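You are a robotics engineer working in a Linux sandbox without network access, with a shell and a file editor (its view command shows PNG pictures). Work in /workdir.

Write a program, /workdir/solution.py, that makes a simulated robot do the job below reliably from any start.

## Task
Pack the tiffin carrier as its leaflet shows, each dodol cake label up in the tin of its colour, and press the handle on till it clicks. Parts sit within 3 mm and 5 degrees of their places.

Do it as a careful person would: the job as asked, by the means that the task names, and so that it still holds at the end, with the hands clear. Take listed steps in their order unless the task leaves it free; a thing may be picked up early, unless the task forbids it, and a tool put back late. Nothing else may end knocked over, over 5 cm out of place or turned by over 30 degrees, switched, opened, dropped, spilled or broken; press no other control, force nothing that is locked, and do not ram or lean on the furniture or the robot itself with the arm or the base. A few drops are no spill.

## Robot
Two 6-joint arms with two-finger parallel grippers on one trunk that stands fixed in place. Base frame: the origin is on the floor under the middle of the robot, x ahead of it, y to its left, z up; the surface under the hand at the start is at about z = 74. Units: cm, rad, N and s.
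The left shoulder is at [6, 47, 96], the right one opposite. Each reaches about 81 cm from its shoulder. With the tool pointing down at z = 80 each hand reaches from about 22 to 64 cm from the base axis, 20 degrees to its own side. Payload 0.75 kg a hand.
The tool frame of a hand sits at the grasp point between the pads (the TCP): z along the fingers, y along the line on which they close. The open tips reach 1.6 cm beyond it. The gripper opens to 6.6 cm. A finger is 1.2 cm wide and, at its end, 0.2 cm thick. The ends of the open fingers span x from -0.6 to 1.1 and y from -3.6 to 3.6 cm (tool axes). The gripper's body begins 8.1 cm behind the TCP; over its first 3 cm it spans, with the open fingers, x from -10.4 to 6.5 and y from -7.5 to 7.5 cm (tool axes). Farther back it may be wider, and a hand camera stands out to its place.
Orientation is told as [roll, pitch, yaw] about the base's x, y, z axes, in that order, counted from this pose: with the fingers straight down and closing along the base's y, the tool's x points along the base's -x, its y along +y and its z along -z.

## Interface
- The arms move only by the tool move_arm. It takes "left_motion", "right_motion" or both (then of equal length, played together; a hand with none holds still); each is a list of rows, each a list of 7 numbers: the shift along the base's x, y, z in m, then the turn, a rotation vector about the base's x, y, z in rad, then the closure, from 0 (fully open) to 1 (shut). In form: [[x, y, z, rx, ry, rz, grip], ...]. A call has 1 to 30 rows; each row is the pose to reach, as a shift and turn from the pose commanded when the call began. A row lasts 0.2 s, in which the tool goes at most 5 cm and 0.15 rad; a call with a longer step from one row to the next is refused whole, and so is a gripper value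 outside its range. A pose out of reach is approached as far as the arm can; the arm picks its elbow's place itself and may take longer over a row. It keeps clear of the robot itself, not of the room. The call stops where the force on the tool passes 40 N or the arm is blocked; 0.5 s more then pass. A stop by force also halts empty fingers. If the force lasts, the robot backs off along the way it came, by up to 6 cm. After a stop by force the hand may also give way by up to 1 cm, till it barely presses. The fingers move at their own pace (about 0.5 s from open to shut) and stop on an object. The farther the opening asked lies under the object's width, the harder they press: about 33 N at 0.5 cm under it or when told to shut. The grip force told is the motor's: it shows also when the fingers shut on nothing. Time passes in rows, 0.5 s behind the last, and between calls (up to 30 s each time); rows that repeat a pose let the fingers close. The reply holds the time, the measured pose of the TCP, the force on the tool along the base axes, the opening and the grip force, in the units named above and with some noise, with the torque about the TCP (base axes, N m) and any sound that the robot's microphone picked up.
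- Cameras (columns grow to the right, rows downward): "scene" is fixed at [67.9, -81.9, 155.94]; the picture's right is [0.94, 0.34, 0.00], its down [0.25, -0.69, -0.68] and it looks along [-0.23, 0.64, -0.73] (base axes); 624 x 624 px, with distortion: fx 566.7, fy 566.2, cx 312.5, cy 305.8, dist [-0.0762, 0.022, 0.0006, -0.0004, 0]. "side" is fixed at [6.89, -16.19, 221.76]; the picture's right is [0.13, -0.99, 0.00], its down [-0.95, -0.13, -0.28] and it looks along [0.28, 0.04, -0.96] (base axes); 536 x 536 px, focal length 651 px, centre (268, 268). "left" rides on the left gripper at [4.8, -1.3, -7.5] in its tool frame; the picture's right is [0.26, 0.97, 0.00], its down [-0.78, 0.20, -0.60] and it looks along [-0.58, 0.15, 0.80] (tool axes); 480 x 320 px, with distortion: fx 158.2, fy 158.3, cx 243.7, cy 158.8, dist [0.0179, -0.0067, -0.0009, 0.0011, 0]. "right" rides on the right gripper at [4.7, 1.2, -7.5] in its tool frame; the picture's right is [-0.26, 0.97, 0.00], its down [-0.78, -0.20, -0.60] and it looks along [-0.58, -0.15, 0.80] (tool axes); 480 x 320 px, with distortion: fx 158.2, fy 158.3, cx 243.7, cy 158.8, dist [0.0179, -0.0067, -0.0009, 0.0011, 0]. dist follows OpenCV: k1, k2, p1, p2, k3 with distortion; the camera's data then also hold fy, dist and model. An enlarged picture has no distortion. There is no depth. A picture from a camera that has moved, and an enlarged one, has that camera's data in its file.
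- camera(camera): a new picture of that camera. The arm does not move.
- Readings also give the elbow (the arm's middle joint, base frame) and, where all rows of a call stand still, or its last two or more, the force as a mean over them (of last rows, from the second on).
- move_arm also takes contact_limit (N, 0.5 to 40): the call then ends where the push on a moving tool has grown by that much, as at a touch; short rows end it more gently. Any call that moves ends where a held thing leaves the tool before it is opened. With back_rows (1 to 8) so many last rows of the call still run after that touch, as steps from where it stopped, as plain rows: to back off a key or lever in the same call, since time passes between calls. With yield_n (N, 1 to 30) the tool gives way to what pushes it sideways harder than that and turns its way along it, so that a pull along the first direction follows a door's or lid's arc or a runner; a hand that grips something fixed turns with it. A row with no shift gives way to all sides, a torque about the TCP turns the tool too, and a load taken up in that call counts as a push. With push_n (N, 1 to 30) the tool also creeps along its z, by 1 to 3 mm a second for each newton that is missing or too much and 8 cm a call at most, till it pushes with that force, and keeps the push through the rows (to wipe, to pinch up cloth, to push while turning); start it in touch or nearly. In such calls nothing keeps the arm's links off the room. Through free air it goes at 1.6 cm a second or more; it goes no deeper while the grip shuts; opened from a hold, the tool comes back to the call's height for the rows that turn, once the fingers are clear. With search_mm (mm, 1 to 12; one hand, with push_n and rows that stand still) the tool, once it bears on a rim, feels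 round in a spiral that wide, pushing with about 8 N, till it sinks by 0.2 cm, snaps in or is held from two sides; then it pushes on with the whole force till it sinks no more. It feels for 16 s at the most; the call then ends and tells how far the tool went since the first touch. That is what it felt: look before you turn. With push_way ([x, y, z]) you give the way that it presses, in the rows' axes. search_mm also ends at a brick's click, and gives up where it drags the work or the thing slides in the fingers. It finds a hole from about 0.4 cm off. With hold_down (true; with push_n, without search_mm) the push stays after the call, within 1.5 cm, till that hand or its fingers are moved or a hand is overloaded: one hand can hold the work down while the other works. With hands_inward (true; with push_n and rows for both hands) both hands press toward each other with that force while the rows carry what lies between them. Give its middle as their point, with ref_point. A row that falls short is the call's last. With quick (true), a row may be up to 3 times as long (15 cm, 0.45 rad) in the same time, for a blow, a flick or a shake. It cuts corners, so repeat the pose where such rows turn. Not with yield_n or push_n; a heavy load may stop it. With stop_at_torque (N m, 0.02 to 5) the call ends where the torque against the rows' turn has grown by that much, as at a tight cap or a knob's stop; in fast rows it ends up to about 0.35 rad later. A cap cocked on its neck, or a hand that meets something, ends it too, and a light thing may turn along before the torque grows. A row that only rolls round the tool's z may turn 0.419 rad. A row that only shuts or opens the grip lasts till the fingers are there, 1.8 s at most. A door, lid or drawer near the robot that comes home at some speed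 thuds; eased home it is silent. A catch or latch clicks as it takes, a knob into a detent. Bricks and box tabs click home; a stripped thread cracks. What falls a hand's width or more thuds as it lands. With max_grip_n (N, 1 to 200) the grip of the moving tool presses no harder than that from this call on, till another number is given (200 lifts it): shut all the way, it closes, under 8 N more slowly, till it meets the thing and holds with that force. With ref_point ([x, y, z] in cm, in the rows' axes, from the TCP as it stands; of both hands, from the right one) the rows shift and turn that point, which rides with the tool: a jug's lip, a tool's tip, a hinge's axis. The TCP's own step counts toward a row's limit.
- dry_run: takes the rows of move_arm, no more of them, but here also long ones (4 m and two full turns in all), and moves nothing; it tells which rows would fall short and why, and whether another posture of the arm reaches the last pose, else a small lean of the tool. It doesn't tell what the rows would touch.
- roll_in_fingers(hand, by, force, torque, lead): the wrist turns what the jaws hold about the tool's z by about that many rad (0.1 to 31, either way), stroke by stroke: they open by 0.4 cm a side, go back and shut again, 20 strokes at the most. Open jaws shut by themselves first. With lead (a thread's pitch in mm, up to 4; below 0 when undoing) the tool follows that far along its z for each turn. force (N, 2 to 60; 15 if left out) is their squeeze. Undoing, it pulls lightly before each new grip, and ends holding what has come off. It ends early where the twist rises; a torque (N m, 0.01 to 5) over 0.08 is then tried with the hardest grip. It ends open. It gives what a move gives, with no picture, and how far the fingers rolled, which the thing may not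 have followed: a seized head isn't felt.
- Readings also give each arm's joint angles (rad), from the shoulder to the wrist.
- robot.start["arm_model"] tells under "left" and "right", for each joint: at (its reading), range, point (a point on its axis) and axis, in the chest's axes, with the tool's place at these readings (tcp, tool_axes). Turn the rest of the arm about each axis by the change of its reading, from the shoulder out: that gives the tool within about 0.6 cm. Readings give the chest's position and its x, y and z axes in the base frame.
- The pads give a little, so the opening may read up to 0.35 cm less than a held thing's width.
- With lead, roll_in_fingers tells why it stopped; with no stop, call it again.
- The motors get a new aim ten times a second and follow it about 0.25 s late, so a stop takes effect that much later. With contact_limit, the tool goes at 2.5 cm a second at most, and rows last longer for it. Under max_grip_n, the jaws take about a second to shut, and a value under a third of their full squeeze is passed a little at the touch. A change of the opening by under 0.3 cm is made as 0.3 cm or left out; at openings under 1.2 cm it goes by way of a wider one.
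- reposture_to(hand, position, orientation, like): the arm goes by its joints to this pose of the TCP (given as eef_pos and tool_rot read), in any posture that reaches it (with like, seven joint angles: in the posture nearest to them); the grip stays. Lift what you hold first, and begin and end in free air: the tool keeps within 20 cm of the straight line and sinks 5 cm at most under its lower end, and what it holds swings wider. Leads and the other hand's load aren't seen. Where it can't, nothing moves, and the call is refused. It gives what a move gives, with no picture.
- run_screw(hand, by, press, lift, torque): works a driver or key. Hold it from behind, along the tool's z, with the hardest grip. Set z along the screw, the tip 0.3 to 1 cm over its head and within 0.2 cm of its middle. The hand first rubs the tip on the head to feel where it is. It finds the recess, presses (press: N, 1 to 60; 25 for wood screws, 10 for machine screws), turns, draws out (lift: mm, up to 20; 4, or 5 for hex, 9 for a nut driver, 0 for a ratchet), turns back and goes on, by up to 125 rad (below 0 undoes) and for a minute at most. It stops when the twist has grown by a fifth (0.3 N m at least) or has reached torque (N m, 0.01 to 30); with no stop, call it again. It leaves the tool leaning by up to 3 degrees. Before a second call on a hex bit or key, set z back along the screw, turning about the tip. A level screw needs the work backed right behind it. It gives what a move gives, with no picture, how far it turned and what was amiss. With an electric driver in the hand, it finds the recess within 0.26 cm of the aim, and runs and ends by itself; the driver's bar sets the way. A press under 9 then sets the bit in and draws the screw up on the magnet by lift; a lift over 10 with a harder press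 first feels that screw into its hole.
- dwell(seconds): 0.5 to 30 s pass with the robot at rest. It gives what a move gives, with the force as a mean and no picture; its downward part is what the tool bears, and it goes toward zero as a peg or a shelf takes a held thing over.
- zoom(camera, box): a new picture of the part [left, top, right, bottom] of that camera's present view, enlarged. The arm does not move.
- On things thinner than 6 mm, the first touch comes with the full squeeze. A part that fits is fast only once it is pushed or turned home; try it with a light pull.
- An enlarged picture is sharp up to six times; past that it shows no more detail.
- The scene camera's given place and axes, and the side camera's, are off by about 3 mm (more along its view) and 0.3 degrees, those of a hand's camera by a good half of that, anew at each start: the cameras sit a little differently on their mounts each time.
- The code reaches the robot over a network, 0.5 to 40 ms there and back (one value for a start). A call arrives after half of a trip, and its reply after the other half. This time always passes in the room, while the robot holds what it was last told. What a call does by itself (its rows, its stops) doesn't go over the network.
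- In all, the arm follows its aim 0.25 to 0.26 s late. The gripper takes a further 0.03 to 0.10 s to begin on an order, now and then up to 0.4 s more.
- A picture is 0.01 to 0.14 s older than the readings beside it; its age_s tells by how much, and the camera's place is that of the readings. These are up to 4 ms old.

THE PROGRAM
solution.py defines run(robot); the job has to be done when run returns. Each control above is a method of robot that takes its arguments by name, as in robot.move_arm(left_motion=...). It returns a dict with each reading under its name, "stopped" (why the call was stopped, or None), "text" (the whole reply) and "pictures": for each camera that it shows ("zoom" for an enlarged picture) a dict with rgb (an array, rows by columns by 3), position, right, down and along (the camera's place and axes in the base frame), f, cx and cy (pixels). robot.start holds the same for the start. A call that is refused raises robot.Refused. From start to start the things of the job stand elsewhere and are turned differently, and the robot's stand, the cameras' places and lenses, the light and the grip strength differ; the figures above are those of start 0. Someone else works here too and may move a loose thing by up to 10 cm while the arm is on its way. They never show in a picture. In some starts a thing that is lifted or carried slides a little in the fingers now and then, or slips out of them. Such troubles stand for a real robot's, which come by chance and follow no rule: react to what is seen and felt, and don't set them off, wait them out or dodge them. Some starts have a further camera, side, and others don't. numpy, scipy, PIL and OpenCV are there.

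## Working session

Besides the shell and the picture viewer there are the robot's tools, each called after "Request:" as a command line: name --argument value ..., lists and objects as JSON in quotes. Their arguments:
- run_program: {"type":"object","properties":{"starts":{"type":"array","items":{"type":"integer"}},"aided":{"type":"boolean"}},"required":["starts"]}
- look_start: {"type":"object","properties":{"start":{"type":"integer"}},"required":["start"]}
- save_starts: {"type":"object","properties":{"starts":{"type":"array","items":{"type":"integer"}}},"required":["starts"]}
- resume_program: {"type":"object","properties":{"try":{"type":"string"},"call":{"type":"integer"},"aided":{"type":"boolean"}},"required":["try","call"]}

Start 0 reads:
time: 0.0
left_eef_pos: [33.07, 12.22, 101.56]
left_tool_rot: [0.012, 0.012, -0.003]
left_wrist_force: [0.1, 0.5, -0.5]
left_moment: [0.01, -0.01, 0.0]
left_opening: 6.6
left_finger_force: 0.1
left_joint angles: [0.909, 0.297, 0.0, 1.321, 0.002, 1.541, 0.904]
left_elbow: [14.91, 35.6, 122.9]
right_eef_pos: [37.09, -19.13, 101.73]
right_tool_rot: [-0.011, 0.01, 0.002]
right_wrist_force: [0.0, 0.3, 0.3]
right_moment: [-0.01, 0.01, -0.02]
right_opening: 6.6
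right_finger_force: 0.1
right_joint angles: [0.731, 0.213, 0.0, 1.436, -0.002, 1.508, 0.728]
right_elbow: [15.0, -38.92, 124.09]
chest position: [-0.0, -0.01, 96.0]
chest axes: [[1.0, 0.0, 0.0], [0.0, 1.0, 0.0], [0.0, 0.0, 1.0]]
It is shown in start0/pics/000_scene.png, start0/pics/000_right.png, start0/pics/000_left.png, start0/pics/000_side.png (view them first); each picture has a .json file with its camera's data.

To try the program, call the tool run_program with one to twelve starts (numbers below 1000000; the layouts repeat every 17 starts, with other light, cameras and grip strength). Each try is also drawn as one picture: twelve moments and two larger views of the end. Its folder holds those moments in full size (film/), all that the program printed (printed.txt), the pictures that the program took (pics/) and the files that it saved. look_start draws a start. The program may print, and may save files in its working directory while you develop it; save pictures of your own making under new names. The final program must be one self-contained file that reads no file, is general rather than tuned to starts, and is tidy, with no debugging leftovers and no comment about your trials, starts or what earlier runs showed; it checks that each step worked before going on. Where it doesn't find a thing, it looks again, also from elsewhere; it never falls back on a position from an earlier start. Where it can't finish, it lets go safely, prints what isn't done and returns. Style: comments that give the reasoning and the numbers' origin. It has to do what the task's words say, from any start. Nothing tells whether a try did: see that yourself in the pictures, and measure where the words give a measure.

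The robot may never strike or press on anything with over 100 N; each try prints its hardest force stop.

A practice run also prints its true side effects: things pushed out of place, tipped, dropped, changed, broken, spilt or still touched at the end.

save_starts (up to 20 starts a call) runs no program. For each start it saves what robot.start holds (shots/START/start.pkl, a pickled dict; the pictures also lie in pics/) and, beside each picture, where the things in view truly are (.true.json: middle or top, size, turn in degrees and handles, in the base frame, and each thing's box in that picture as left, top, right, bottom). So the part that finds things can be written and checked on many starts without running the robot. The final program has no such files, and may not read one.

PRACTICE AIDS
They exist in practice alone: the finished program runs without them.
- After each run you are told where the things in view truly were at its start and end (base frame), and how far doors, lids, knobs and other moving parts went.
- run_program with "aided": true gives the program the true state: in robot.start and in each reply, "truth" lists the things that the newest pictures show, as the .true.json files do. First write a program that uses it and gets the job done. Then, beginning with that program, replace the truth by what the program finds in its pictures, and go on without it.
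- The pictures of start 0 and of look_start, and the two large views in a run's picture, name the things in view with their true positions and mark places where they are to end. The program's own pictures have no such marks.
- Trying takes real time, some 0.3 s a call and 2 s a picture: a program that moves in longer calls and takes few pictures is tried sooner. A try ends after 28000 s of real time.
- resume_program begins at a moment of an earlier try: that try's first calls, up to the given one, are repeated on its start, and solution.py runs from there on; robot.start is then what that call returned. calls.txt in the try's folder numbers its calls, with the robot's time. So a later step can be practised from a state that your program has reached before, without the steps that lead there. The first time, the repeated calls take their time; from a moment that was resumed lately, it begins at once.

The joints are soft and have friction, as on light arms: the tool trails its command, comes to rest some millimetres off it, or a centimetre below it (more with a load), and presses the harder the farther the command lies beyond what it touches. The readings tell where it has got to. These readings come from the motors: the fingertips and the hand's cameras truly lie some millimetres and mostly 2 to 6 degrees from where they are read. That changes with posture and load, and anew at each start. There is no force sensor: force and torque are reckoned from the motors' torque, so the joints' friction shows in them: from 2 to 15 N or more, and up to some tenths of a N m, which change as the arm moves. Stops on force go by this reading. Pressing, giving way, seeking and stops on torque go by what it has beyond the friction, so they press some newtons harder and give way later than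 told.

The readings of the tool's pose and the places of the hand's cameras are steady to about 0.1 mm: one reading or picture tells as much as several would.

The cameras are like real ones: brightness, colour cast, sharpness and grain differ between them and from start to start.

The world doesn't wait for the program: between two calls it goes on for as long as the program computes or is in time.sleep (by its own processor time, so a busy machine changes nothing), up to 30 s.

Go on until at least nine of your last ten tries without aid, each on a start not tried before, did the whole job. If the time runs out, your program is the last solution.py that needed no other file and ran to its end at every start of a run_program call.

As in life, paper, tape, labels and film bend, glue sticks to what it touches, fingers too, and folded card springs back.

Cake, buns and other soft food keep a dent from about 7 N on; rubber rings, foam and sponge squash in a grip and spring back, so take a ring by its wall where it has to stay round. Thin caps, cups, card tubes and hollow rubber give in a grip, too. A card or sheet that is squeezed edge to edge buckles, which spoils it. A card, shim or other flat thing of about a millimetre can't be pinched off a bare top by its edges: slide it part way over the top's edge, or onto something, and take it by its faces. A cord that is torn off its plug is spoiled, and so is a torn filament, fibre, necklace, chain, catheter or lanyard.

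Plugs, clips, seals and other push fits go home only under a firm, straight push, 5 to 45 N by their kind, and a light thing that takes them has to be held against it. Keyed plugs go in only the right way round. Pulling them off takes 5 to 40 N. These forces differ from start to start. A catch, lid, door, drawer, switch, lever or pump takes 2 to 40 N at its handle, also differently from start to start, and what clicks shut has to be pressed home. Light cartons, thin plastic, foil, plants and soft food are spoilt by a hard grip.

```bash
cd /workdir; ls -laR . | head -50; for f in start0/pics/*.json; do echo $f; cat $f; echo; done; nproc; free -g; python3 -c "import cv2, numpy, scipy; print(cv2.__version__, numpy.__version__, scipy.__version__)"
```

```text
.:
total 16
drwxr-xr-x  4 agent agent 4096 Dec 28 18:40 .
drwxr-xr-x 22 root  root  4096 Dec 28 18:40 ..
drwxr-xr-x  2 agent agent 4096 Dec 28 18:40 pics
drwxr-xr-x  3 agent agent 4096 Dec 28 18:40 start0

./pics:
total 8
drwxr-xr-x 2 agent agent 4096 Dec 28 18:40 .
drwxr-xr-x 4 agent agent 4096 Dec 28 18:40 ..

./start0:
total 12
drwxr-xr-x 3 agent agent 4096 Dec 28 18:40 .
drwxr-xr-x 4 agent agent 4096 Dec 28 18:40 ..
drwxr-xr-x 2 agent agent 4096 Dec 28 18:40 pics

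./start0/pics:
total 1444
drwxr-xr-x 2 agent agent   4096 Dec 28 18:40 .
drwxr-xr-x 3 agent agent   4096 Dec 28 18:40 ..
-rw-r--r-- 1 agent agent    275 Jan  1  1970 000_left.json
-rw-r--r-- 1 agent agent 240388 Jan  1  1970 000_left.png
-rw-r--r-- 1 agent agent    278 Jan  1  1970 000_right.json
-rw-r--r-- 1 agent agent 243141 Jan  1  1970 000_right.png
-rw-r--r-- 1 agent agent    269 Jan  1  1970 000_scene.json
-rw-r--r-- 1 agent agent 577831 Jan  1  1970 000_scene.png
-rw-r--r-- 1 agent agent    195 Jan  1  1970 000_side.json
-rw-r--r-- 1 agent agent 384075 Jan  1  1970 000_side.png
start0/pics/000_left.json
{"position": [28.34, 10.83, 109.15], "right": [-0.2527, 0.9674, 0.0156], "down": [0.7838, 0.1953, 0.5896], "along": [0.5674, 0.1612, -0.8075], "f": 158.2, "cx": 243.7, "cy": 158.8, "fy": 158.3, "dist": [0.0179, -0.0067, -0.0009, 0.0011, 0], "model": "radial", "age_s": 0.091}
start0/pics/000_right.json
{"position": [32.37, -17.73, 109.35], "right": [0.2529, 0.9674, -0.0135], "down": [0.7827, -0.1964, 0.5905], "along": [0.5686, -0.1599, -0.8069], "f": 158.2, "cx": 243.7, "cy": 158.8, "fy": 158.3, "dist": [0.0179, -0.0067, -0.0009, 0.0011, 0], "model": "radial", "age_s": 0.112}
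start0/pics/000_scene.json
{"position": [67.9, -81.9, 155.94], "right": [0.9408, 0.339, 0.0], "down": [0.2486, -0.69, -0.6798], "along": [-0.2304, 0.6395, -0.7334], "f": 566.7, "cx": 312.5, "cy": 305.8, "fy": 566.2, "dist": [-0.0762, 0.022, 0.0006, -0.0004, 0], "model": "radial", "age_s": 0.106}
start0/pics/000_side.json
{"position": [6.89, -16.19, 221.76], "right": [0.1333, -0.9911, 0.0], "down": [-0.9516, -0.128, -0.2793], "along": [0.2768, 0.0372, -0.9602], "f": 651.1, "cx": 268.0, "cy": 268.0, "age_s": 0.094}
2
               total        used        free      shared  buff/cache   available
Mem:               3           0           3           0           0           3
Swap:              0           0           0
4.12.0 2.3.5 1.16.1
```

View /workdir/start0/pics/000_scene.png

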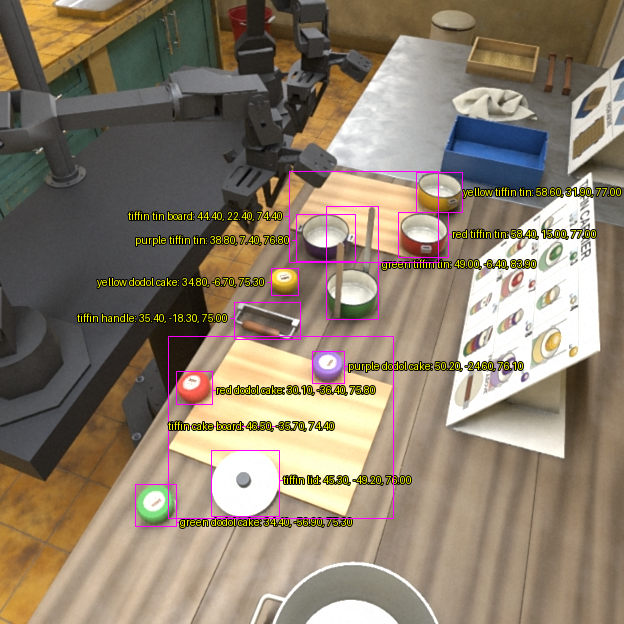

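View /workdir/start0/pics/000_right.png

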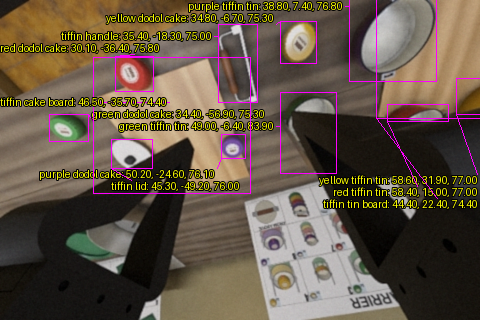

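View /workdir/start0/pics/000_left.png

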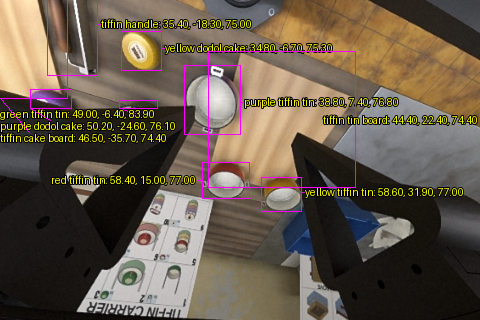

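View /workdir/start0/pics/000_side.png

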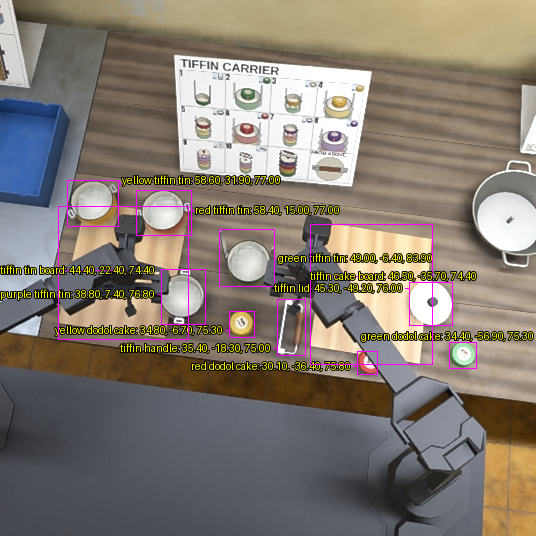

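Request:
save_starts --starts '[0,1,2,3,4,5,6,7,8,9,10,11,12,13,14,15,16]'

```text
shots/0: start.pkl, pics/000_scene.true.json, pics/000_right.true.json, pics/000_left.true.json, pics/000_side.true.json
shots/1: start.pkl, pics/000_scene.true.json, pics/000_right.true.json, pics/000_left.true.json, pics/000_side.true.json
shots/2: start.pkl, pics/000_scene.true.json, pics/000_right.true.json, pics/000_left.true.json, pics/000_side.true.json
shots/3: start.pkl, pics/000_scene.true.json, pics/000_right.true.json, pics/000_left.true.json, pics/000_side.true.json
shots/4: start.pkl, pics/000_scene.true.json, pics/000_right.true.json, pics/000_left.true.json, pics/000_side.true.json
shots/5: start.pkl, pics/000_scene.true.json, pics/000_right.true.json, pics/000_left.true.json, pics/000_side.true.json
shots/6: start.pkl, pics/000_scene.true.json, pics/000_right.true.json, pics/000_left.true.json, pics/000_side.true.json
shots/7: start.pkl, pics/000_scene.true.json, pics/000_right.true.json, pics/000_left.true.json, pics/000_side.true.json
shots/8: start.pkl, pics/000_scene.true.json, pics/000_right.true.json, pics/000_left.true.json, pics/000_side.true.json
shots/9: start.pkl, pics/000_scene.true.json, pics/000_right.true.json, pics/000_left.true.json, pics/000_side.true.json
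shots/10: start.pkl, pics/000_scene.true.json, pics/000_right.true.json, pics/000_left.true.json, pics/000_side.true.json
shots/11: start.pkl, pics/000_scene.true.json, pics/000_right.true.json, pics/000_left.true.json, pics/000_side.true.json
shots/12: start.pkl, pics/000_scene.true.json, pics/000_right.true.json, pics/000_left.true.json, pics/000_side.true.json
shots/13: start.pkl, pics/000_scene.true.json, pics/000_right.true.json, pics/000_left.true.json, pics/000_side.true.json
shots/14: start.pkl, pics/000_scene.true.json, pics/000_right.true.json, pics/000_left.true.json, pics/000_side.true.json
shots/15: start.pkl, pics/000_scene.true.json, pics/000_right.true.json, pics/000_left.true.json, pics/000_side.true.json
shots/16: start.pkl, pics/000_scene.true.json, pics/000_right.true.json, pics/000_left.true.json, pics/000_side.true.json
```

```bash
cd /workdir; ls shots/0/pics; cat shots/0/pics/000_scene.true.json; python3 -c "
import pickle
s=pickle.load(open('shots/0/start.pkl','rb'))
for k,v in s.items():
    if k=='pictures':
        for c,p in v.items(): print(c,{a:(b if a!='rgb' else b.shape) for a,b in p.items()})
    else: print(k,':',v)
"; pip list 2>/dev/null
```

```text
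000_left.json
000_left.png
000_left.true.json
000_right.json
000_right.png
000_right.true.json
000_scene.json
000_scene.png
000_scene.true.json
000_side.json
000_side.png
000_side.true.json
{"time_s": 0.0, "things": [{"name": "green tiffin tin", "centre": [49.0, -6.4, 83.9], "size": [11.7, 9.9, 19.9], "yaw": -102.0, "tilt": 0, "foot_top_z": [74.0, 93.9], "box": [326, 206, 378, 319]}, {"name": "green dodol cake", "centre": [34.4, -56.9, 75.3], "size": [5.6, 5.6, 2.6], "yaw": -117.0, "tilt": 0, "foot_top_z": [74.0, 76.6], "box": [135, 484, 176, 526]}, {"name": "yellow tiffin tin", "centre": [58.6, 31.9, 77.0], "size": [12.5, 9.9, 4.5], "yaw": 132.0, "tilt": 0, "foot_top_z": [74.8, 79.3], "box": [416, 172, 462, 212]}, {"name": "yellow dodol cake", "centre": [34.8, -6.7, 75.3], "size": [5.6, 5.6, 2.6], "yaw": -144.0, "tilt": 0, "foot_top_z": [74.0, 76.6], "box": [271, 268, 298, 295]}, {"name": "red tiffin tin", "centre": [58.4, 15.0, 77.0], "size": [12.5, 9.9, 4.5], "yaw": 107.0, "tilt": 0, "foot_top_z": [74.8, 79.3], "box": [398, 212, 448, 257]}, {"name": "red dodol cake", "centre": [30.1, -36.4, 75.8], "size": [5.6, 5.6, 2.6], "yaw": -3.0, "tilt": 13, "foot_top_z": [74.0, 77.7], "box": [176, 371, 212, 404]}, {"name": "purple tiffin tin", "centre": [38.8, 7.4, 76.8], "size": [12.5, 9.9, 4.5], "yaw": 2.0, "tilt": 7, "foot_top_z": [73.9, 79.6], "box": [296, 214, 355, 261]}, {"name": "purple dodol cake", "centre": [50.2, -24.6, 76.1], "size": [5.6, 5.6, 2.6], "yaw": -99.0, "tilt": 0, "foot_top_z": [74.8, 77.4], "box": [312, 351, 344, 383]}, {"name": "tiffin lid", "centre": [45.3, -49.2, 76.0], "size": [10.1, 10.1, 2.8], "yaw": -179.0, "tilt": 9, "foot_top_z": [73.9, 78.2], "box": [211, 450, 279, 516]}, {"name": "tiffin handle", "centre": [35.4, -18.3, 75.0], "size": [12.5, 2.0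, 4.9], "yaw": -2.0, "tilt": 92, "foot_top_z": [73.8, 76.1], "box": [234, 302, 300, 339]}, {"name": "tiffin tin board", "centre": [44.4, 22.4, 74.4], "size": [25.0, 30.0, 0.8], "yaw": -91.0, "tilt": 0, "foot_top_z": [74.0, 74.8], "box": [289, 171, 438, 262]}, {"name": "tiffin cake board", "centre": [46.5, -35.7, 74.4], "size": [25.0, 30.0, 0.8], "yaw": -92.0, "tilt": 0, "foot_top_z": [74.0, 74.8], "box": [168, 336, 393, 518]}]}stopped : None
text : time: 0.0
left_eef_pos: [33.07, 12.22, 101.56]
left_tool_rot: [0.012, 0.012, -0.003]
left_wrist_force: [0.1, 0.5, -0.5]
left_moment: [0.01, -0.01, 0.0]
left_opening: 6.6
left_finger_force: 0.1
left_joint angles: [0.909, 0.297, 0.0, 1.321, 0.002, 1.541, 0.904]
left_elbow: [14.91, 35.6, 122.9]
right_eef_pos: [37.09, -19.13, 101.73]
right_tool_rot: [-0.011, 0.01, 0.002]
right_wrist_force: [0.0, 0.3, 0.3]
right_moment: [-0.01, 0.01, -0.02]
right_opening: 6.6
right_finger_force: 0.1
right_joint angles: [0.731, 0.213, 0.0, 1.436, -0.002, 1.508, 0.728]
right_elbow: [15.0, -38.92, 124.09]
chest position: [-0.0, -0.01, 96.0]
chest axes: [[1.0, 0.0, 0.0], [0.0, 1.0, 0.0], [0.0, 0.0, 1.0]]
time : 0.0
left_eef_pos : [33.07, 12.22, 101.56]
left_tool_rot : [0.012, 0.012, -0.003]
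left_wrist_force : [0.1, 0.5, -0.5]
left_moment : [0.01, -0.01, 0.0]
left_opening : 6.6
left_finger_force : 0.1
left_joint angles : [0.909, 0.297, 0.0, 1.321, 0.002, 1.541, 0.904]
left_elbow : [14.91, 35.6, 122.9]
right_eef_pos : [37.09, -19.13, 101.73]
right_tool_rot : [-0.011, 0.01, 0.002]
right_wrist_force : [0.0, 0.3, 0.3]
right_moment : [-0.01, 0.01, -0.02]
right_opening : 6.6
right_finger_force : 0.1
right_joint angles : [0.731, 0.213, 0.0, 1.436, -0.002, 1.508, 0.728]
right_elbow : [15.0, -38.92, 124.09]
chest position : [-0.0, -0.01, 96.0]
chest axes : [[1.0, 0.0, 0.0], [0.0, 1.0, 0.0], [0.0, 0.0, 1.0]]
scene {'position': array([ 67.9 , -81.9 , 155.94]), 'right': array([0.9408, 0.339 , 0.    ]), 'down': array([ 0.2486, -0.69  , -0.6798]), 'along': array([-0.2304,  0.6395, -0.7334]), 'f': 566.7, 'cx': 312.5, 'cy': 305.8, 'fy': 566.2, 'dist': array([-0.0762,  0.022 ,  0.0006, -0.0004,  0.    ]), 'model': 'radial', 'age_s': 0.106, 'rgb': (624, 624, 3)}
right {'position': array([ 32.37, -17.73, 109.35]), 'right': array([ 0.2529,  0.9674, -0.0135]), 'down': array([ 0.7827, -0.1964,  0.5905]), 'along': array([ 0.5686, -0.1599, -0.8069]), 'f': 158.2, 'cx': 243.7, 'cy': 158.8, 'fy': 158.3, 'dist': array([ 0.0179, -0.0067, -0.0009,  0.0011,  0.    ]), 'model': 'radial', 'age_s': 0.112, 'rgb': (320, 480, 3)}
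left {'position': array([ 28.34,  10.83, 109.15]), 'right': array([-0.2527,  0.9674,  0.0156]), 'down': array([0.7838, 0.1953, 0.5896]), 'along': array([ 0.5674,  0.1612, -0.8075]), 'f': 158.2, 'cx': 243.7, 'cy': 158.8, 'fy': 158.3, 'dist': array([ 0.0179, -0.0067, -0.0009,  0.0011,  0.    ]), 'model': 'radial', 'age_s': 0.091, 'rgb': (320, 480, 3)}
side {'position': array([  6.89, -16.19, 221.76]), 'right': array([ 0.1333, -0.9911,  0.    ]), 'down': array([-0.9516, -0.128 , -0.2793]), 'along': array([ 0.2768,  0.0372, -0.9602]), 'f': 651.1, 'cx': 268.0, 'cy': 268.0, 'age_s': 0.094, 'rgb': (536, 536, 3)}
arm_model : {'left': {'at': [0.90879, 0.29688, 0.0, 1.32087, 0.00227, 1.54182, 0.90408], 'range': [[-3.05433, 3.05433], [-1.81514, 1.22173], [0.0, 0.0], [0.03491, 3.10669], [-3.05433, 3.05433], [-1.8326, 2.19911], [-3.05433, 3.05433]], 'point': [[6.0, 47.0, -4.8], [6.0, 47.0, 0.0], [6.0, 47.0, 0.0], [14.9, 35.58, 26.94], [27.18, 19.83, 26.01], [33.32, 11.95, 25.54], [33.18, 12.08, 15.06]], 'axis': [[0.0, 0.0, -1.0], [0.7887, 0.6147, 0.0], [0.0, 0.0, 0.0], [0.7887, 0.6147, 0.0], [-0.614, 0.7879, 0.0469], [0.7887, 0.6148, -0.0022], [0.0129, -0.0129, 0.9998]], 'slides': [False, False, False, False, False, False, False], 'tcp': [33.07, 12.21, 5.56], 'tool_axes': [[-0.9999, 0.0037, 0.0121], [0.0039, 0.9999, 0.0128], [-0.0121, 0.0129, -0.9998]]}, 'right': {'at': [0.73129, 0.21241, 0.0, 1.43693, -0.00105, 1.50779, 0.7278], 'range': [[-3.05433, 3.05433], [-1.81514, 1.22173], [0.0, 0.0], [0.03491, 3.10669], [-3.05433, 3.05433], [-1.8326, 2.19911], [-3.05433, 3.05433]], 'point': [[6.0, -47.0, -4.81], [6.0, -47.0, 0.0], [6.0, -47.0, 0.0], [15.04, -38.89, 28.07], [29.88, -25.57, 26.5], [37.3, -18.92, 25.71], [37.19, -19.03, 15.24]], 'axis': [[0.0, 0.0, 1.0], [-0.6678, 0.7444, 0.0],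 [0.0, 0.0, 0.0], [-0.6678, 0.7444, 0.0], [0.7421, 0.6657, -0.0785], [-0.6678, 0.7443, -0.001], [-0.011, -0.0112, -0.9999]], 'slides': [False, False, False, False, False, False, False], 'tcp': [37.09, -19.14, 5.74], 'tool_axes': [[-0.9999, -0.0026, 0.0102], [-0.0027, 0.9999, -0.0112], [-0.0102, -0.0112, -0.9999]]}}
```

```bash
cd /workdir; mkdir -p tmp; python3 -c "
import json,glob,pickle
for s in range(17):
    t={}
    for f in glob.glob(f'shots/{s}/pics/*.true.json'):
        for th in json.load(open(f))['things']: t[th['name']]=th
    st=pickle.load(open(f'shots/{s}/start.pkl','rb'))
    print('START',s, list(st['pictures']), st['pictures']['scene']['position'], st['pictures']['scene']['f'], st['chest position'], st['left_eef_pos'], st['right_eef_pos'])
    for n,th in sorted(t.items(), key=lambda k:k[0].split()[-1]): print('   ',n,th['centre'],th['size'],th['yaw'],th['tilt'],th['foot_top_z'])
"; python3 -c "
import importlib
for m in ['torch','sklearn','skimage','matplotlib','numba','mujoco','PIL']:
    try: importlib.import_module(m); print(m,'ok')
    except Exception as e: print(m,'no')
"; which gcc g++ cc
```

```text
START 0 ['scene', 'right', 'left', 'side'] [ 67.9  -81.9  155.94] 566.7 [-0.0, -0.01, 96.0] [33.07, 12.22, 101.56] [37.09, -19.13, 101.73]
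    tiffin tin board [44.4, 22.4, 74.4] [25.0, 30.0, 0.8] -91.0 0 [74.0, 74.8]
    tiffin cake board [46.5, -35.7, 74.4] [25.0, 30.0, 0.8] -92.0 0 [74.0, 74.8]
    green dodol cake [34.4, -56.9, 75.3] [5.6, 5.6, 2.6] -117.0 0 [74.0, 76.6]
    yellow dodol cake [34.8, -6.7, 75.3] [5.6, 5.6, 2.6] -144.0 0 [74.0, 76.6]
    red dodol cake [30.1, -36.4, 75.8] [5.6, 5.6, 2.6] -3.0 13 [74.0, 77.7]
    purple dodol cake [50.2, -24.6, 76.1] [5.6, 5.6, 2.6] -99.0 0 [74.8, 77.4]
    tiffin handle [35.4, -18.3, 75.0] [12.5, 2.0, 4.9] -2.0 92 [73.8, 76.1]
    tiffin lid [45.3, -49.2, 76.0] [10.1, 10.1, 2.8] -179.0 9 [73.9, 78.2]
    green tiffin tin [49.0, -6.4, 83.9] [11.7, 9.9, 19.9] -102.0 0 [74.0, 93.9]
    yellow tiffin tin [58.6, 31.9, 77.0] [12.5, 9.9, 4.5] 132.0 0 [74.8, 79.3]
    red tiffin tin [58.4, 15.0, 77.0] [12.5, 9.9, 4.5] 107.0 0 [74.8, 79.3]
    purple tiffin tin [38.8, 7.4, 76.8] [12.5, 9.9, 4.5] 2.0 7 [73.9, 79.6]
START 1 ['scene', 'right', 'left', 'side'] [ 76.17 -61.51 155.59] 539.4 [-0.01, 0.0, 96.0] [37.47, 26.25, 104.33] [34.26, -7.95, 97.41]
    tiffin tin board [44.1, 25.6, 74.4] [25.0, 30.0, 0.8] -89.0 0 [74.0, 74.8]
    tiffin cake board [41.6, -32.0, 74.4] [25.0, 30.0, 0.8] -90.0 0 [74.0, 74.8]
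    green dodol cake [28.6, -43.7, 76.1] [5.6, 5.6, 2.6] -33.0 0 [74.8, 77.4]
    yellow dodol cake [29.7, -7.7, 75.3] [5.6, 5.6, 2.6] 176.0 0 [74.0, 76.6]
    red dodol cake [44.1, -22.1, 76.1] [5.6, 5.6, 2.6] -77.0 0 [74.8, 77.4]
    purple dodol cake [30.1, 2.1, 75.3] [5.6, 5.6, 2.6] -23.0 0 [74.0, 76.6]
    tiffin handle [56.8, -10.4, 75.0] [12.5, 2.0, 4.9] 127.0 92 [73.8, 76.1]
    tiffin leaflet [76.7, -1.3, 87.3] [42.0, 19.3, 26.5] -91.0 0 [74.0, 100.5]
    tiffin lid [51.6, -37.4, 76.2] [10.1, 10.1, 2.8] -166.0 0 [74.8, 77.5]
    green tiffin tin [44.5, -2.0, 83.9] [11.7, 9.9, 19.9] -90.0 0 [74.0, 93.9]
    yellow tiffin tin [55.0, 35.6, 77.0] [12.5, 9.9, 4.5] -178.0 0 [74.8, 79.3]
    red tiffin tin [37.4, 34.4, 77.0] [12.5, 9.9, 4.5] -8.0 0 [74.8, 79.3]
    purple tiffin tin [53.9, 16.2, 77.0] [12.5, 9.9, 4.5] -149.0 0 [74.8, 79.3]
START 2 ['scene', 'right', 'left', 'side'] [  -6.3  -125.4   211.01] 777.9 [0.01, 0.01, 96.01] [32.94, 12.75, 105.13] [36.53, -20.14, 100.3]
    tiffin cake board [50.6, -38.0, 74.4] [25.0, 30.0, 0.8] -86.0 0 [74.0, 74.8]
    tiffin tin board [53.1, 24.0, 74.4] [25.0, 30.0, 0.8] -90.0 0 [74.0, 74.8]
    green dodol cake [39.0, -52.8, 75.8] [5.6, 5.6, 2.6] 112.0 12 [73.8, 77.8]
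    yellow dodol cake [54.2, -19.3, 75.3] [5.6, 5.6, 2.6] -12.0 0 [74.0, 76.6]
    red dodol cake [62.8, -35.9, 76.1] [5.6, 5.6, 2.6] 15.0 0 [74.8, 77.4]
    purple dodol cake [40.1, -40.8, 76.1] [5.6, 5.6, 2.6] 96.0 0 [74.8, 77.4]
    tiffin handle [42.4, -15.6, 75.0] [12.5, 2.0, 4.9] -87.0 92 [73.8, 76.1]
    tiffin lid [52.1, -52.1, 76.0] [10.1, 10.1, 2.8] -167.0 8 [73.8, 78.1]
    green tiffin tin [55.6, -7.6, 83.9] [11.7, 9.9, 19.9] -77.0 0 [74.0, 93.9]
    yellow tiffin tin [56.5, 32.1, 77.0] [12.5, 9.9, 4.5] -90.0 0 [74.8, 79.3]
    red tiffin tin [40.8, 28.9, 77.0] [12.5, 9.9, 4.5] 87.0 0 [74.8, 79.3]
    purple tiffin tin [40.6, 2.3, 76.2] [12.5, 9.9, 4.5] -11.0 0 [74.0, 78.5]
START 3 ['scene', 'right', 'left', 'side'] [  12.42 -106.43  160.45] 777.9 [-0.01, 0.0, 95.99] [30.94, 17.03, 106.29] [27.79, -7.79, 105.04]
    tiffin tin board [48.2, 30.2, 74.4] [25.0, 30.0, 0.8] -91.0 0 [74.0, 74.8]
    tiffin cake board [48.0, -27.3, 74.4] [25.0, 30.0, 0.8] -92.0 0 [74.0, 74.8]
    green dodol cake [37.3, -41.7, 75.7] [5.6, 5.6, 2.6] 145.0 10 [73.8, 77.6]
    yellow dodol cake [34.9, -6.5, 75.3] [5.6, 5.6, 2.6] -146.0 0 [74.0, 76.6]
    red dodol cake [35.5, -31.6, 76.1] [5.6, 5.6, 2.6] -28.0 0 [74.8, 77.4]
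    purple dodol cake [63.1, -34.7, 76.0] [5.6, 5.6, 2.6] -76.0 18 [73.7, 78.3]
    tiffin handle [60.2, -22.1, 75.8] [12.5, 2.0, 4.9] -31.0 92 [74.6, 76.9]
    tiffin lid [50.9, -39.1, 76.2] [10.1, 10.1, 2.8] 88.0 0 [74.8, 77.5]
    green tiffin tin [52.1, 2.9, 83.9] [11.7, 9.9, 19.9] -106.0 0 [74.0, 93.9]
    yellow tiffin tin [60.4, 41.7, 77.0] [12.5, 9.9, 4.5] -44.0 0 [74.8, 79.3]
    red tiffin tin [41.9, 45.3, 76.8] [12.5, 9.9, 4.5] -178.0 7 [73.9, 79.6]
    purple tiffin tin [35.7, 4.9, 76.2] [12.5, 9.9, 4.5] -179.0 0 [74.0, 78.5]
START 4 ['scene', 'right', 'left', 'side'] [  7.42 -89.55 180.88] 777.9 [-0.0, -0.01, 96.0] [30.08, 18.63, 107.82] [34.28, -8.13, 100.34]
    tiffin cake board [47.1, -26.2, 74.4] [25.0, 30.0, 0.8] -95.0 0 [74.0, 74.8]
    tiffin tin board [46.6, 33.5, 74.4] [25.0, 30.0, 0.8] -90.0 0 [74.0, 74.8]
    green dodol cake [56.9, -27.5, 76.1] [5.6, 5.6, 2.6] 55.0 0 [74.8, 77.4]
    yellow dodol cake [31.6, -23.2, 75.9] [5.6, 5.6, 2.6] -171.0 16 [73.8, 78.1]
    red dodol cake [45.5, -18.6, 76.1] [5.6, 5.6, 2.6] -105.0 0 [74.8, 77.4]
    purple dodol cake [34.8, -1.1, 75.3] [5.6, 5.6, 2.6] -102.0 0 [74.0, 76.6]
    tiffin handle [58.8, -14.4, 75.7] [12.5, 2.0, 4.9] -157.0 105 [73.3, 78.1]
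    tiffin lid [45.2, -38.2, 76.2] [10.1, 10.1, 2.8] -119.0 0 [74.8, 77.6]
    green tiffin tin [49.3, 0.7, 83.9] [11.7, 9.9, 19.9] -79.0 0 [74.0, 93.9]
    yellow tiffin tin [59.4, 30.2, 77.0] [12.5, 9.9, 4.5] -76.0 0 [74.8, 79.3]
    red tiffin tin [35.4, 34.3, 77.0] [12.5, 9.9, 4.5] 90.0 0 [74.8, 79.3]
    purple tiffin tin [36.0, 12.5, 76.2] [12.5, 9.9, 4.5] -99.0 0 [74.0, 78.5]
START 5 ['scene', 'right', 'left', 'side'] [ 73.26 -74.7  153.68] 573.8 [0.02, 0.01, 95.98] [36.81, 19.69, 100.7] [33.54, -10.7, 97.5]
    tiffin tin board [41.5, 26.4, 74.4] [25.0, 30.0, 0.8] -90.0 0 [74.0, 74.8]
    tiffin cake board [41.5, -33.7, 74.4] [25.0, 30.0, 0.8] -99.0 0 [74.0, 74.8]
    green dodol cake [32.5, -51.9, 75.3] [5.6, 5.6, 2.6] 149.0 0 [74.0, 76.6]
    yellow dodol cake [57.3, -5.7, 75.3] [5.6, 5.6, 2.6] -174.0 0 [74.0, 76.6]
    red dodol cake [36.4, -23.2, 76.1] [5.6, 5.6, 2.6] 24.0 0 [74.8, 77.4]
    purple dodol cake [45.5, -28.1, 76.1] [5.6, 5.6, 2.6] 17.0 0 [74.8, 77.4]
    tiffin handle [56.0, -36.5, 75.7] [12.5, 2.0, 4.9] -80.0 83 [74.0, 77.5]
    tiffin leaflet [75.4, -2.5, 87.3] [42.0, 19.3, 26.5] -101.0 0 [74.0, 100.5]
    tiffin lid [40.3, -38.1, 76.2] [10.1, 10.1, 2.8] -99.0 0 [74.8, 77.5]
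    green tiffin tin [45.5, -2.3, 83.9] [11.7, 9.9, 19.9] -103.0 0 [74.0, 93.9]
    yellow tiffin tin [47.2, 37.1, 77.0] [12.5, 9.9, 4.5] 142.0 0 [74.8, 79.3]
    red tiffin tin [32.3, 31.9, 77.0] [12.5, 9.9, 4.5] -90.0 0 [74.8, 79.3]
    purple tiffin tin [38.1, 15.5, 77.0] [12.5, 9.9, 4.5] 58.0 0 [74.8, 79.3]
START 6 ['scene', 'right', 'left', 'side'] [ 12.31 -48.58 169.28] 558.2 [0.01, -0.01, 96.01] [34.16, 24.13, 103.24] [28.22, -5.89, 106.19]
    tiffin tin board [42.2, 37.2, 74.4] [25.0, 30.0, 0.8] -99.0 0 [74.0, 74.8]
    tiffin cake board [43.7, -24.4, 74.4] [25.0, 30.0, 0.8] -96.0 0 [74.0, 74.8]
    green dodol cake [30.9, -20.8, 76.1] [5.6, 5.6, 2.6] 103.0 0 [74.8, 77.4]
    yellow dodol cake [56.5, -12.8, 76.0] [5.6, 5.6, 2.6] 11.0 18 [73.7, 78.3]
    red dodol cake [31.1, -9.0, 75.8] [5.6, 5.6, 2.6] -84.0 12 [73.8, 77.8]
    purple dodol cake [30.1, 11.4, 75.3] [5.6, 5.6, 2.6] -19.0 0 [74.0, 76.6]
    tiffin handle [51.6, -30.5, 75.8] [12.5, 2.0, 4.9] 12.0 92 [74.6, 76.9]
    tiffin lid [33.1, -34.8, 76.2] [10.1, 10.1, 2.8] 82.0 0 [74.8, 77.5]
    green tiffin tin [42.3, 6.3, 83.9] [11.7, 9.9, 19.9] -74.0 0 [74.0, 93.9]
    yellow tiffin tin [58.4, 11.3, 76.2] [12.5, 9.9, 4.5] -86.0 0 [74.0, 78.5]
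    red tiffin tin [34.0, 44.1, 77.0] [12.5, 9.9, 4.5] -99.0 0 [74.8, 79.3]
    purple tiffin tin [53.5, 37.8, 77.0] [12.5, 9.9, 4.5] -83.0 0 [74.8, 79.3]
START 7 ['scene', 'right', 'left', 'side'] [ 87.48 -64.88 157.07] 524.1 [0.02, 0.01, 96.0] [31.55, 16.04, 106.99] [33.23, -11.69, 101.08]
    tiffin tin board [42.8, 23.3, 74.4] [25.0, 30.0, 0.8] -92.0 0 [74.0, 74.8]
    tiffin cake board [44.7, -38.6, 74.4] [25.0, 30.0, 0.8] -96.0 0 [74.0, 74.8]
    green dodol cake [48.6, -28.8, 76.1] [5.6, 5.6, 2.6] -107.0 0 [74.8, 77.4]
    yellow dodol cake [32.6, -35.5, 76.1] [5.6, 5.6, 2.6] 131.0 0 [74.8, 77.4]
    red dodol cake [57.6, -12.8, 75.3] [5.6, 5.6, 2.6] -10.0 0 [74.0, 76.6]
    purple dodol cake [31.4, -14.3, 75.3] [5.6, 5.6, 2.6] 148.0 0 [74.0, 76.6]
    tiffin handle [60.2, -43.8, 75.4] [12.5, 2.0, 4.9] 110.0 104 [73.6, 77.2]
    tiffin lid [46.2, -45.4, 76.2] [10.1, 10.1, 2.8] 74.0 0 [74.8, 77.5]
    green tiffin tin [44.5, -7.0, 83.9] [11.7, 9.9, 19.9] -90.0 0 [74.0, 93.9]
    yellow tiffin tin [54.1, 33.5, 77.0] [12.5, 9.9, 4.5] -16.0 0 [74.8, 79.3]
    red tiffin tin [35.0, 32.0, 77.0] [12.5, 9.9, 4.5] -86.0 0 [74.8, 79.3]
    purple tiffin tin [33.1, 12.1, 77.0] [12.5, 9.9, 4.5] -43.0 0 [74.8, 79.3]
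START 8 ['scene', 'right', 'left', 'side'] [-12.42 -81.13 190.4 ] 695.9 [0.03, -0.01, 95.99] [31.12, 16.72, 107.61] [34.62, -6.38, 97.39]
    tiffin tin board [42.0, 27.5, 74.4] [25.0, 30.0, 0.8] -90.0 0 [74.0, 74.8]
    tiffin cake board [44.7, -33.8, 74.4] [25.0, 30.0, 0.8] -99.0 0 [74.0, 74.8]
    green dodol cake [33.4, -50.2, 75.3] [5.6, 5.6, 2.6] -30.0 0 [74.0, 76.6]
    yellow dodol cake [30.2, -40.3, 76.1] [5.6, 5.6, 2.6] -82.0 0 [74.8, 77.4]
    red dodol cake [27.1, 5.6, 75.3] [5.6, 5.6, 2.6] -23.0 0 [74.0, 76.6]
    purple dodol cake [38.6, -14.7, 75.3] [5.6, 5.6, 2.6] -74.0 0 [74.0, 76.6]
    tiffin handle [55.8, -8.2, 75.0] [12.5, 2.0, 4.9] 97.0 92 [73.8, 76.1]
    tiffin leaflet [76.3, -4.7, 87.3] [42.0, 19.3, 26.5] -90.0 0 [74.0, 100.5]
    tiffin lid [58.2, -36.3, 76.2] [10.1, 10.1, 2.8] 3.0 0 [74.8, 77.5]
    green tiffin tin [42.1, -1.0, 83.9] [11.7, 9.9, 19.9] -71.0 0 [74.0, 93.9]
    yellow tiffin tin [57.8, 13.6, 76.8] [12.5, 9.9, 4.5] -86.0 8 [73.5, 80.1]
    red tiffin tin [32.9, 38.3, 77.0] [12.5, 9.9, 4.5] 113.0 0 [74.8, 79.3]
    purple tiffin tin [30.8, 19.3, 77.0] [12.5, 9.9, 4.5] -53.0 0 [74.8, 79.3]
START 9 ['scene', 'right', 'left', 'side'] [ 99.18  50.98 143.36] 518.9 [0.01, -0.01, 96.0] [31.24, 16.43, 107.29] [32.98, -12.51, 105.63]
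    tiffin tin board [49.2, 21.9, 74.4] [25.0, 30.0, 0.8] -99.0 0 [74.0, 74.8]
    tiffin cake board [48.8, -36.1, 74.4] [25.0, 30.0, 0.8] -90.0 0 [74.0, 74.8]
    green dodol cake [60.3, -44.4, 76.1] [5.6, 5.6, 2.6] -128.0 0 [74.8, 77.4]
    yellow dodol cake [35.8, -3.4, 75.3] [5.6, 5.6, 2.6] -112.0 0 [74.0, 76.6]
    red dodol cake [37.8, -36.0, 76.1] [5.6, 5.6, 2.6] -74.0 0 [74.8, 77.4]
    purple dodol cake [49.8, -25.0, 76.1] [5.6, 5.6, 2.6] -105.0 0 [74.8, 77.4]
    tiffin handle [61.9, -7.2, 75.0] [12.5, 2.0, 4.9] 51.0 92 [73.8, 76.1]
    tiffin lid [34.3, -16.0, 75.4] [10.1, 10.1, 2.8] -93.0 0 [74.0, 76.7]
    green tiffin tin [49.5, -7.0, 83.9] [11.7, 9.9, 19.9] -90.0 0 [74.0, 93.9]
    yellow tiffin tin [64.5, 27.5, 77.0] [12.5, 9.9, 4.5] 157.0 0 [74.8, 79.3]
    red tiffin tin [44.8, 26.9, 77.0] [12.5, 9.9, 4.5] 11.0 0 [74.8, 79.3]
    purple tiffin tin [44.2, 13.3, 77.0] [12.5, 9.9, 4.5] -9.0 0 [74.8, 79.3]
START 10 ['scene', 'right', 'left', 'side'] [ -2.75 -78.13 186.17] 693.9 [0.0, -0.0, 96.0] [35.63, 21.81, 104.55] [33.96, -9.38, 101.4]
    tiffin tin board [45.1, 29.9, 74.4] [25.0, 30.0, 0.8] -87.0 0 [74.0, 74.8]
    tiffin cake board [45.7, -26.1, 74.4] [25.0, 30.0, 0.8] -88.0 0 [74.0, 74.8]
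    green dodol cake [32.7, -40.2, 75.9] [5.6, 5.6, 2.6] 67.0 13 [73.7, 78.0]
    yellow dodol cake [39.8, -4.2, 75.3] [5.6, 5.6, 2.6] 95.0 0 [74.0, 76.6]
    red dodol cake [48.3, -14.9, 76.1] [5.6, 5.6, 2.6] 9.0 0 [74.8, 77.4]
    purple dodol cake [70.7, -28.6, 75.3] [5.6, 5.6, 2.6] -40.0 0 [74.0, 76.6]
    tiffin handle [37.5, -19.3, 75.8] [12.5, 2.0, 4.9] 6.0 92 [74.6, 76.9]
    tiffin lid [49.5, -34.5, 76.2] [10.1, 10.1, 2.8] 127.0 0 [74.8, 77.5]
    green tiffin tin [52.4, 5.4, 83.9] [11.7, 9.9, 19.9] -95.0 0 [74.0, 93.9]
    yellow tiffin tin [59.2, 40.4, 77.0] [12.5, 9.9, 4.5] 67.0 0 [74.8, 79.3]
    red tiffin tin [39.3, 37.8, 77.0] [12.5, 9.9, 4.5] -9.0 0 [74.8, 79.3]
    purple tiffin tin [34.5, 12.9, 76.7] [12.5, 9.9, 4.5] 85.0 6 [73.8, 79.6]
START 11 ['scene', 'right', 'left', 'side'] [ 19.46 -83.52 148.77] 558.4 [0.02, -0.01, 96.01] [36.58, 20.11, 100.49] [35.01, -4.66, 102.8]
    tiffin tin board [39.7, 29.0, 74.4] [25.0, 30.0, 0.8] -87.0 0 [74.0, 74.8]
    tiffin cake board [42.2, -34.4, 74.4] [25.0, 30.0, 0.8] -84.0 0 [74.0, 74.8]
    green dodol cake [37.9, -38.0, 76.1] [5.6, 5.6, 2.6] -122.0 0 [74.8, 77.4]
    yellow dodol cake [29.5, -8.4, 75.3] [5.6, 5.6, 2.6] -10.0 0 [74.0, 76.6]
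    red dodol cake [41.3, -46.7, 76.1] [5.6, 5.6, 2.6] -57.0 0 [74.8, 77.4]
    purple dodol cake [45.5, -23.3, 76.1] [5.6, 5.6, 2.6] 7.0 0 [74.8, 77.4]
    tiffin handle [55.6, -23.5, 75.7] [12.5, 2.0, 4.9] -24.0 92 [74.6, 76.9]
    tiffin lid [59.1, -37.3, 76.0] [10.1, 10.1, 2.8] -31.0 8 [73.6, 78.3]
    green tiffin tin [47.2, 0.2, 83.9] [11.7, 9.9, 19.9] -82.0 0 [74.0, 93.9]
    yellow tiffin tin [46.2, 39.3, 77.0] [12.5, 9.9, 4.5] 112.0 0 [74.8, 79.3]
    red tiffin tin [28.3, 28.6, 77.0] [12.5, 9.9, 4.5] -101.0 0 [74.8, 79.3]
    purple tiffin tin [53.4, 20.7, 77.0] [12.5, 9.9, 4.5] 26.0 0 [74.8, 79.3]
START 12 ['scene', 'right', 'left', 'side'] [ 70.34  52.28 164.44] 527.7 [-0.01, 0.0, 95.99] [36.44, 20.43, 100.31] [32.72, -13.14, 103.25]
    tiffin tin board [40.1, 26.5, 74.4] [25.0, 30.0, 0.8] -86.0 0 [74.0, 74.8]
    tiffin cake board [42.0, -31.5, 74.4] [25.0, 30.0, 0.8] -90.0 0 [74.0, 74.8]
    green dodol cake [48.1, -14.7, 75.3] [5.6, 5.6, 2.6] -1.0 0 [74.0, 76.6]
    yellow dodol cake [67.2, -30.9, 75.3] [5.6, 5.6, 2.6] 28.0 0 [74.0, 76.6]
    red dodol cake [29.2, -42.4, 76.1] [5.6, 5.6, 2.6] 15.0 0 [74.8, 77.4]
    purple dodol cake [28.3, 4.3, 75.3] [5.6, 5.6, 2.6] -118.0 0 [74.0, 76.6]
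    tiffin handle [59.1, -7.6, 75.0] [12.5, 2.0, 4.9] 87.0 92 [73.8, 76.1]
    tiffin lid [43.8, -40.4, 76.2] [10.1, 10.1, 2.8] -147.0 0 [74.8, 77.5]
    green tiffin tin [42.4, -4.3, 83.9] [11.7, 9.9, 19.9] -90.0 0 [74.0, 93.9]
    yellow tiffin tin [47.3, 36.1, 77.0] [12.5, 9.9, 4.5] 107.0 0 [74.8, 79.3]
    red tiffin tin [31.7, 23.6, 77.0] [12.5, 9.9, 4.5] -128.0 0 [74.8, 79.3]
    purple tiffin tin [53.5, 13.0, 76.8] [12.5, 9.9, 4.5] 0.0 8 [73.9, 79.8]
START 13 ['scene', 'right', 'left', 'side'] [  3.38 -63.16 171.75] 514.5 [0.01, 0.01, 95.98] [39.95, 27.5, 103.56] [37.42, -65.17, 104.41]
    tiffin tin board [47.0, 30.7, 74.4] [25.0, 30.0, 0.8] -96.0 0 [74.0, 74.8]
    green dodol cake [72.8, -24.6, 75.3] [5.6, 5.6, 2.6] 87.0 0 [74.0, 76.6]
    yellow dodol cake [50.1, -16.7, 76.1] [5.6, 5.6, 2.6] -43.0 0 [74.8, 77.4]
    red dodol cake [38.0, -25.7, 76.1] [5.6, 5.6, 2.6] -95.0 0 [74.8, 77.4]
    purple dodol cake [32.8, -4.6, 75.3] [5.6, 5.6, 2.6] 126.0 0 [74.0, 76.6]
    tiffin handle [63.1, -6.2, 75.0] [12.5, 2.0, 4.9] 31.0 92 [73.8, 76.1]
    tiffin lid [40.8, -41.1, 76.0] [10.1, 10.1, 2.8] 104.0 8 [73.7, 78.3]
    stirrer pan [68.0, -56.5, 77.6] [20.7, 26.9, 7.2] -90.0 0 [74.0, 81.2]
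    green tiffin tin [48.9, 3.6, 83.9] [11.7, 9.9, 19.9] -96.0 0 [74.0, 93.9]
    yellow tiffin tin [60.8, 37.9, 77.0] [12.5, 9.9, 4.5] -34.0 0 [74.8, 79.3]
    red tiffin tin [40.7, 40.2, 77.0] [12.5, 9.9, 4.5] -86.0 0 [74.8, 79.3]
    purple tiffin tin [39.1, 19.4, 77.0] [12.5, 9.9, 4.5] -153.0 0 [74.8, 79.3]
START 14 ['scene', 'right', 'left', 'side'] [ 10.76 -80.59 150.01] 568.5 [-0.0, -0.0, 96.01] [30.4, 17.98, 106.53] [34.24, -8.25, 102.53]
    tiffin tin board [47.4, 26.8, 74.4] [25.0, 30.0, 0.8] -87.0 0 [74.0, 74.8]
    tiffin cake board [46.5, -30.7, 74.4] [25.0, 30.0, 0.8] -91.0 0 [74.0, 74.8]
    green dodol cake [45.1, -53.5, 75.3] [5.6, 5.6, 2.6] 136.0 0 [74.0, 76.6]
    yellow dodol cake [60.9, -16.8, 75.8] [5.6, 5.6, 2.6] 19.0 12 [73.8, 77.8]
    red dodol cake [48.4, -39.9, 76.1] [5.6, 5.6, 2.6] 5.0 0 [74.8, 77.4]
    purple dodol cake [33.9, -16.4, 75.8] [5.6, 5.6, 2.6] 115.0 12 [73.8, 77.9]
    tiffin handle [46.5, -12.0, 75.0] [12.5, 2.0, 4.9] -174.0 92 [73.8, 76.1]
    tiffin lid [61.0, -36.3, 76.2] [10.1, 10.1, 2.8] -63.0 0 [74.8, 77.6]
    green tiffin tin [50.7, -0.2, 83.9] [11.7, 9.9, 19.9] -98.0 0 [74.0, 93.9]
    yellow tiffin tin [59.7, 39.2, 77.0] [12.5, 9.9, 4.5] 136.0 0 [74.8, 79.3]
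    red tiffin tin [41.7, 33.1, 77.0] [12.5, 9.9, 4.5] -133.0 0 [74.8, 79.3]
    purple tiffin tin [46.4, 15.7, 77.0] [12.5, 9.9, 4.5] -66.0 0 [74.8, 79.3]
START 15 ['scene', 'right', 'left', 'side'] [   0.23 -103.25  179.9 ] 751.0 [0.01, 0.02, 96.01] [35.63, 21.83, 105.61] [33.91, -9.59, 97.45]
    tiffin tin board [43.6, 23.3, 74.4] [25.0, 30.0, 0.8] -89.0 0 [74.0, 74.8]
    tiffin cake board [43.7, -38.0, 74.4] [25.0, 30.0, 0.8] -88.0 0 [74.0, 74.8]
    green dodol cake [28.3, -37.8, 76.0] [5.6, 5.6, 2.6] -89.0 18 [73.9, 78.1]
    yellow dodol cake [57.4, -0.9, 75.3] [5.6, 5.6, 2.6] 104.0 0 [74.0, 76.6]
    red dodol cake [30.4, -4.2, 75.3] [5.6, 5.6, 2.6] -177.0 0 [74.0, 76.6]
    purple dodol cake [31.1, -51.9, 75.9] [5.6, 5.6, 2.6] 38.0 14 [73.7, 78.1]
    tiffin handle [50.8, -26.0, 75.8] [12.5, 2.0, 4.9] 88.0 92 [74.6, 76.9]
    tiffin leaflet [76.0, -9.0, 87.3] [42.0, 19.3, 26.5] -93.0 0 [74.0, 100.5]
    tiffin lid [43.5, -44.7, 76.2] [10.1, 10.1, 2.8] -89.0 0 [74.8, 77.5]
    green tiffin tin [45.3, -5.1, 83.9] [11.7, 9.9, 19.9] -103.0 0 [74.0, 93.9]
    yellow tiffin tin [67.4, 26.2, 76.2] [12.5, 9.9, 4.5] -18.0 0 [74.0, 78.5]
    red tiffin tin [32.7, 31.7, 77.0] [12.5, 9.9, 4.5] -14.0 0 [74.8, 79.3]
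    purple tiffin tin [39.2, 16.2, 77.0] [12.5, 9.9, 4.5] 150.0 0 [74.8, 79.3]
START 16 ['scene', 'right', 'left', 'side'] [ 20.36 -88.94 140.91] 598.4 [-0.0, -0.02, 96.01] [26.28, 12.15, 109.03] [32.58, -13.49, 104.66]
    tiffin cake board [47.3, -36.4, 74.4] [25.0, 30.0, 0.8] -90.0 0 [74.0, 74.8]
    tiffin tin board [45.0, 22.1, 74.4] [25.0, 30.0, 0.8] -82.0 0 [74.0, 74.8]
    green dodol cake [33.5, -48.3, 76.1] [5.6, 5.6, 2.6] 51.0 0 [74.8, 77.4]
    yellow dodol cake [32.6, -17.9, 75.3] [5.6, 5.6, 2.6] 146.0 0 [74.0, 76.6]
    red dodol cake [35.7, -33.4, 76.1] [5.6, 5.6, 2.6] -38.0 0 [74.8, 77.4]
    purple dodol cake [54.4, -22.2, 75.8] [5.6, 5.6, 2.6] -134.0 11 [73.7, 77.8]
    tiffin handle [63.1, -34.8, 75.7] [12.5, 2.0, 4.9] -153.0 89 [74.0, 77.4]
    tiffin lid [46.8, -40.9, 76.2] [10.1, 10.1, 2.8] -90.0 0 [74.8, 77.5]
    green tiffin tin [49.8, -7.9, 83.9] [11.7, 9.9, 19.9] -104.0 0 [74.0, 93.9]
    yellow tiffin tin [72.1, 29.0, 76.2] [12.5, 9.9, 4.5] -158.0 0 [74.0, 78.5]
    red tiffin tin [35.1, 33.8, 77.0] [12.5, 9.9, 4.5] 178.0 10 [73.7, 80.2]
    purple tiffin tin [44.3, 8.0, 76.9] [12.5, 9.9, 4.5] -168.0 8 [73.9, 79.9]
torch no
sklearn no
skimage no
matplotlib no
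numba no
mujoco ok
PIL okwhich: no gcc in (/usr/local/sbin:/usr/local/bin:/usr/sbin:/usr/bin:/sbin:/bin)
which: no g++ in (/usr/local/sbin:/usr/local/bin:/usr/sbin:/usr/bin:/sbin:/bin)
which: no cc in (/usr/local/sbin:/usr/local/bin:/usr/sbin:/usr/bin:/sbin:/bin)
```

```bash
cd /workdir; cat > tmp/mont.py <<'E'
import sys,cv2,numpy as np
def mont(files,cols,out,size=None):
    ims=[cv2.imread(f) if isinstance(f,str) else f for f in files]
    if size is None: size=(ims[0].shape[1],ims[0].shape[0])
    ims=[cv2.resize(i,size,interpolation=cv2.INTER_AREA if i.shape[1]>size[0] else cv2.INTER_CUBIC) for i in ims]
    while len(ims)%cols: ims.append(np.zeros_like(ims[0]))
    cv2.imwrite(out,np.vstack([np.hstack(ims[i:i+cols]) for i in range(0,len(ims),cols)]))
if __name__=='__main__':
    mont(sys.argv[3:],int(sys.argv[2]),sys.argv[1])
E
python3 tmp/mont.py tmp/m1.png 3 shots/{1,2,3,4,5,6}/pics/000_scene.png; python3 tmp/mont.py tmp/m2.png 3 shots/{7,8,9,10,11,12}/pics/000_scene.png;  python3 tmp/mont.py tmp/m3.png 3 shots/{13,14,15,16}/pics/000_scene.png shots/{13,14}/pics/000_side.png
```

```text
(no output)
```

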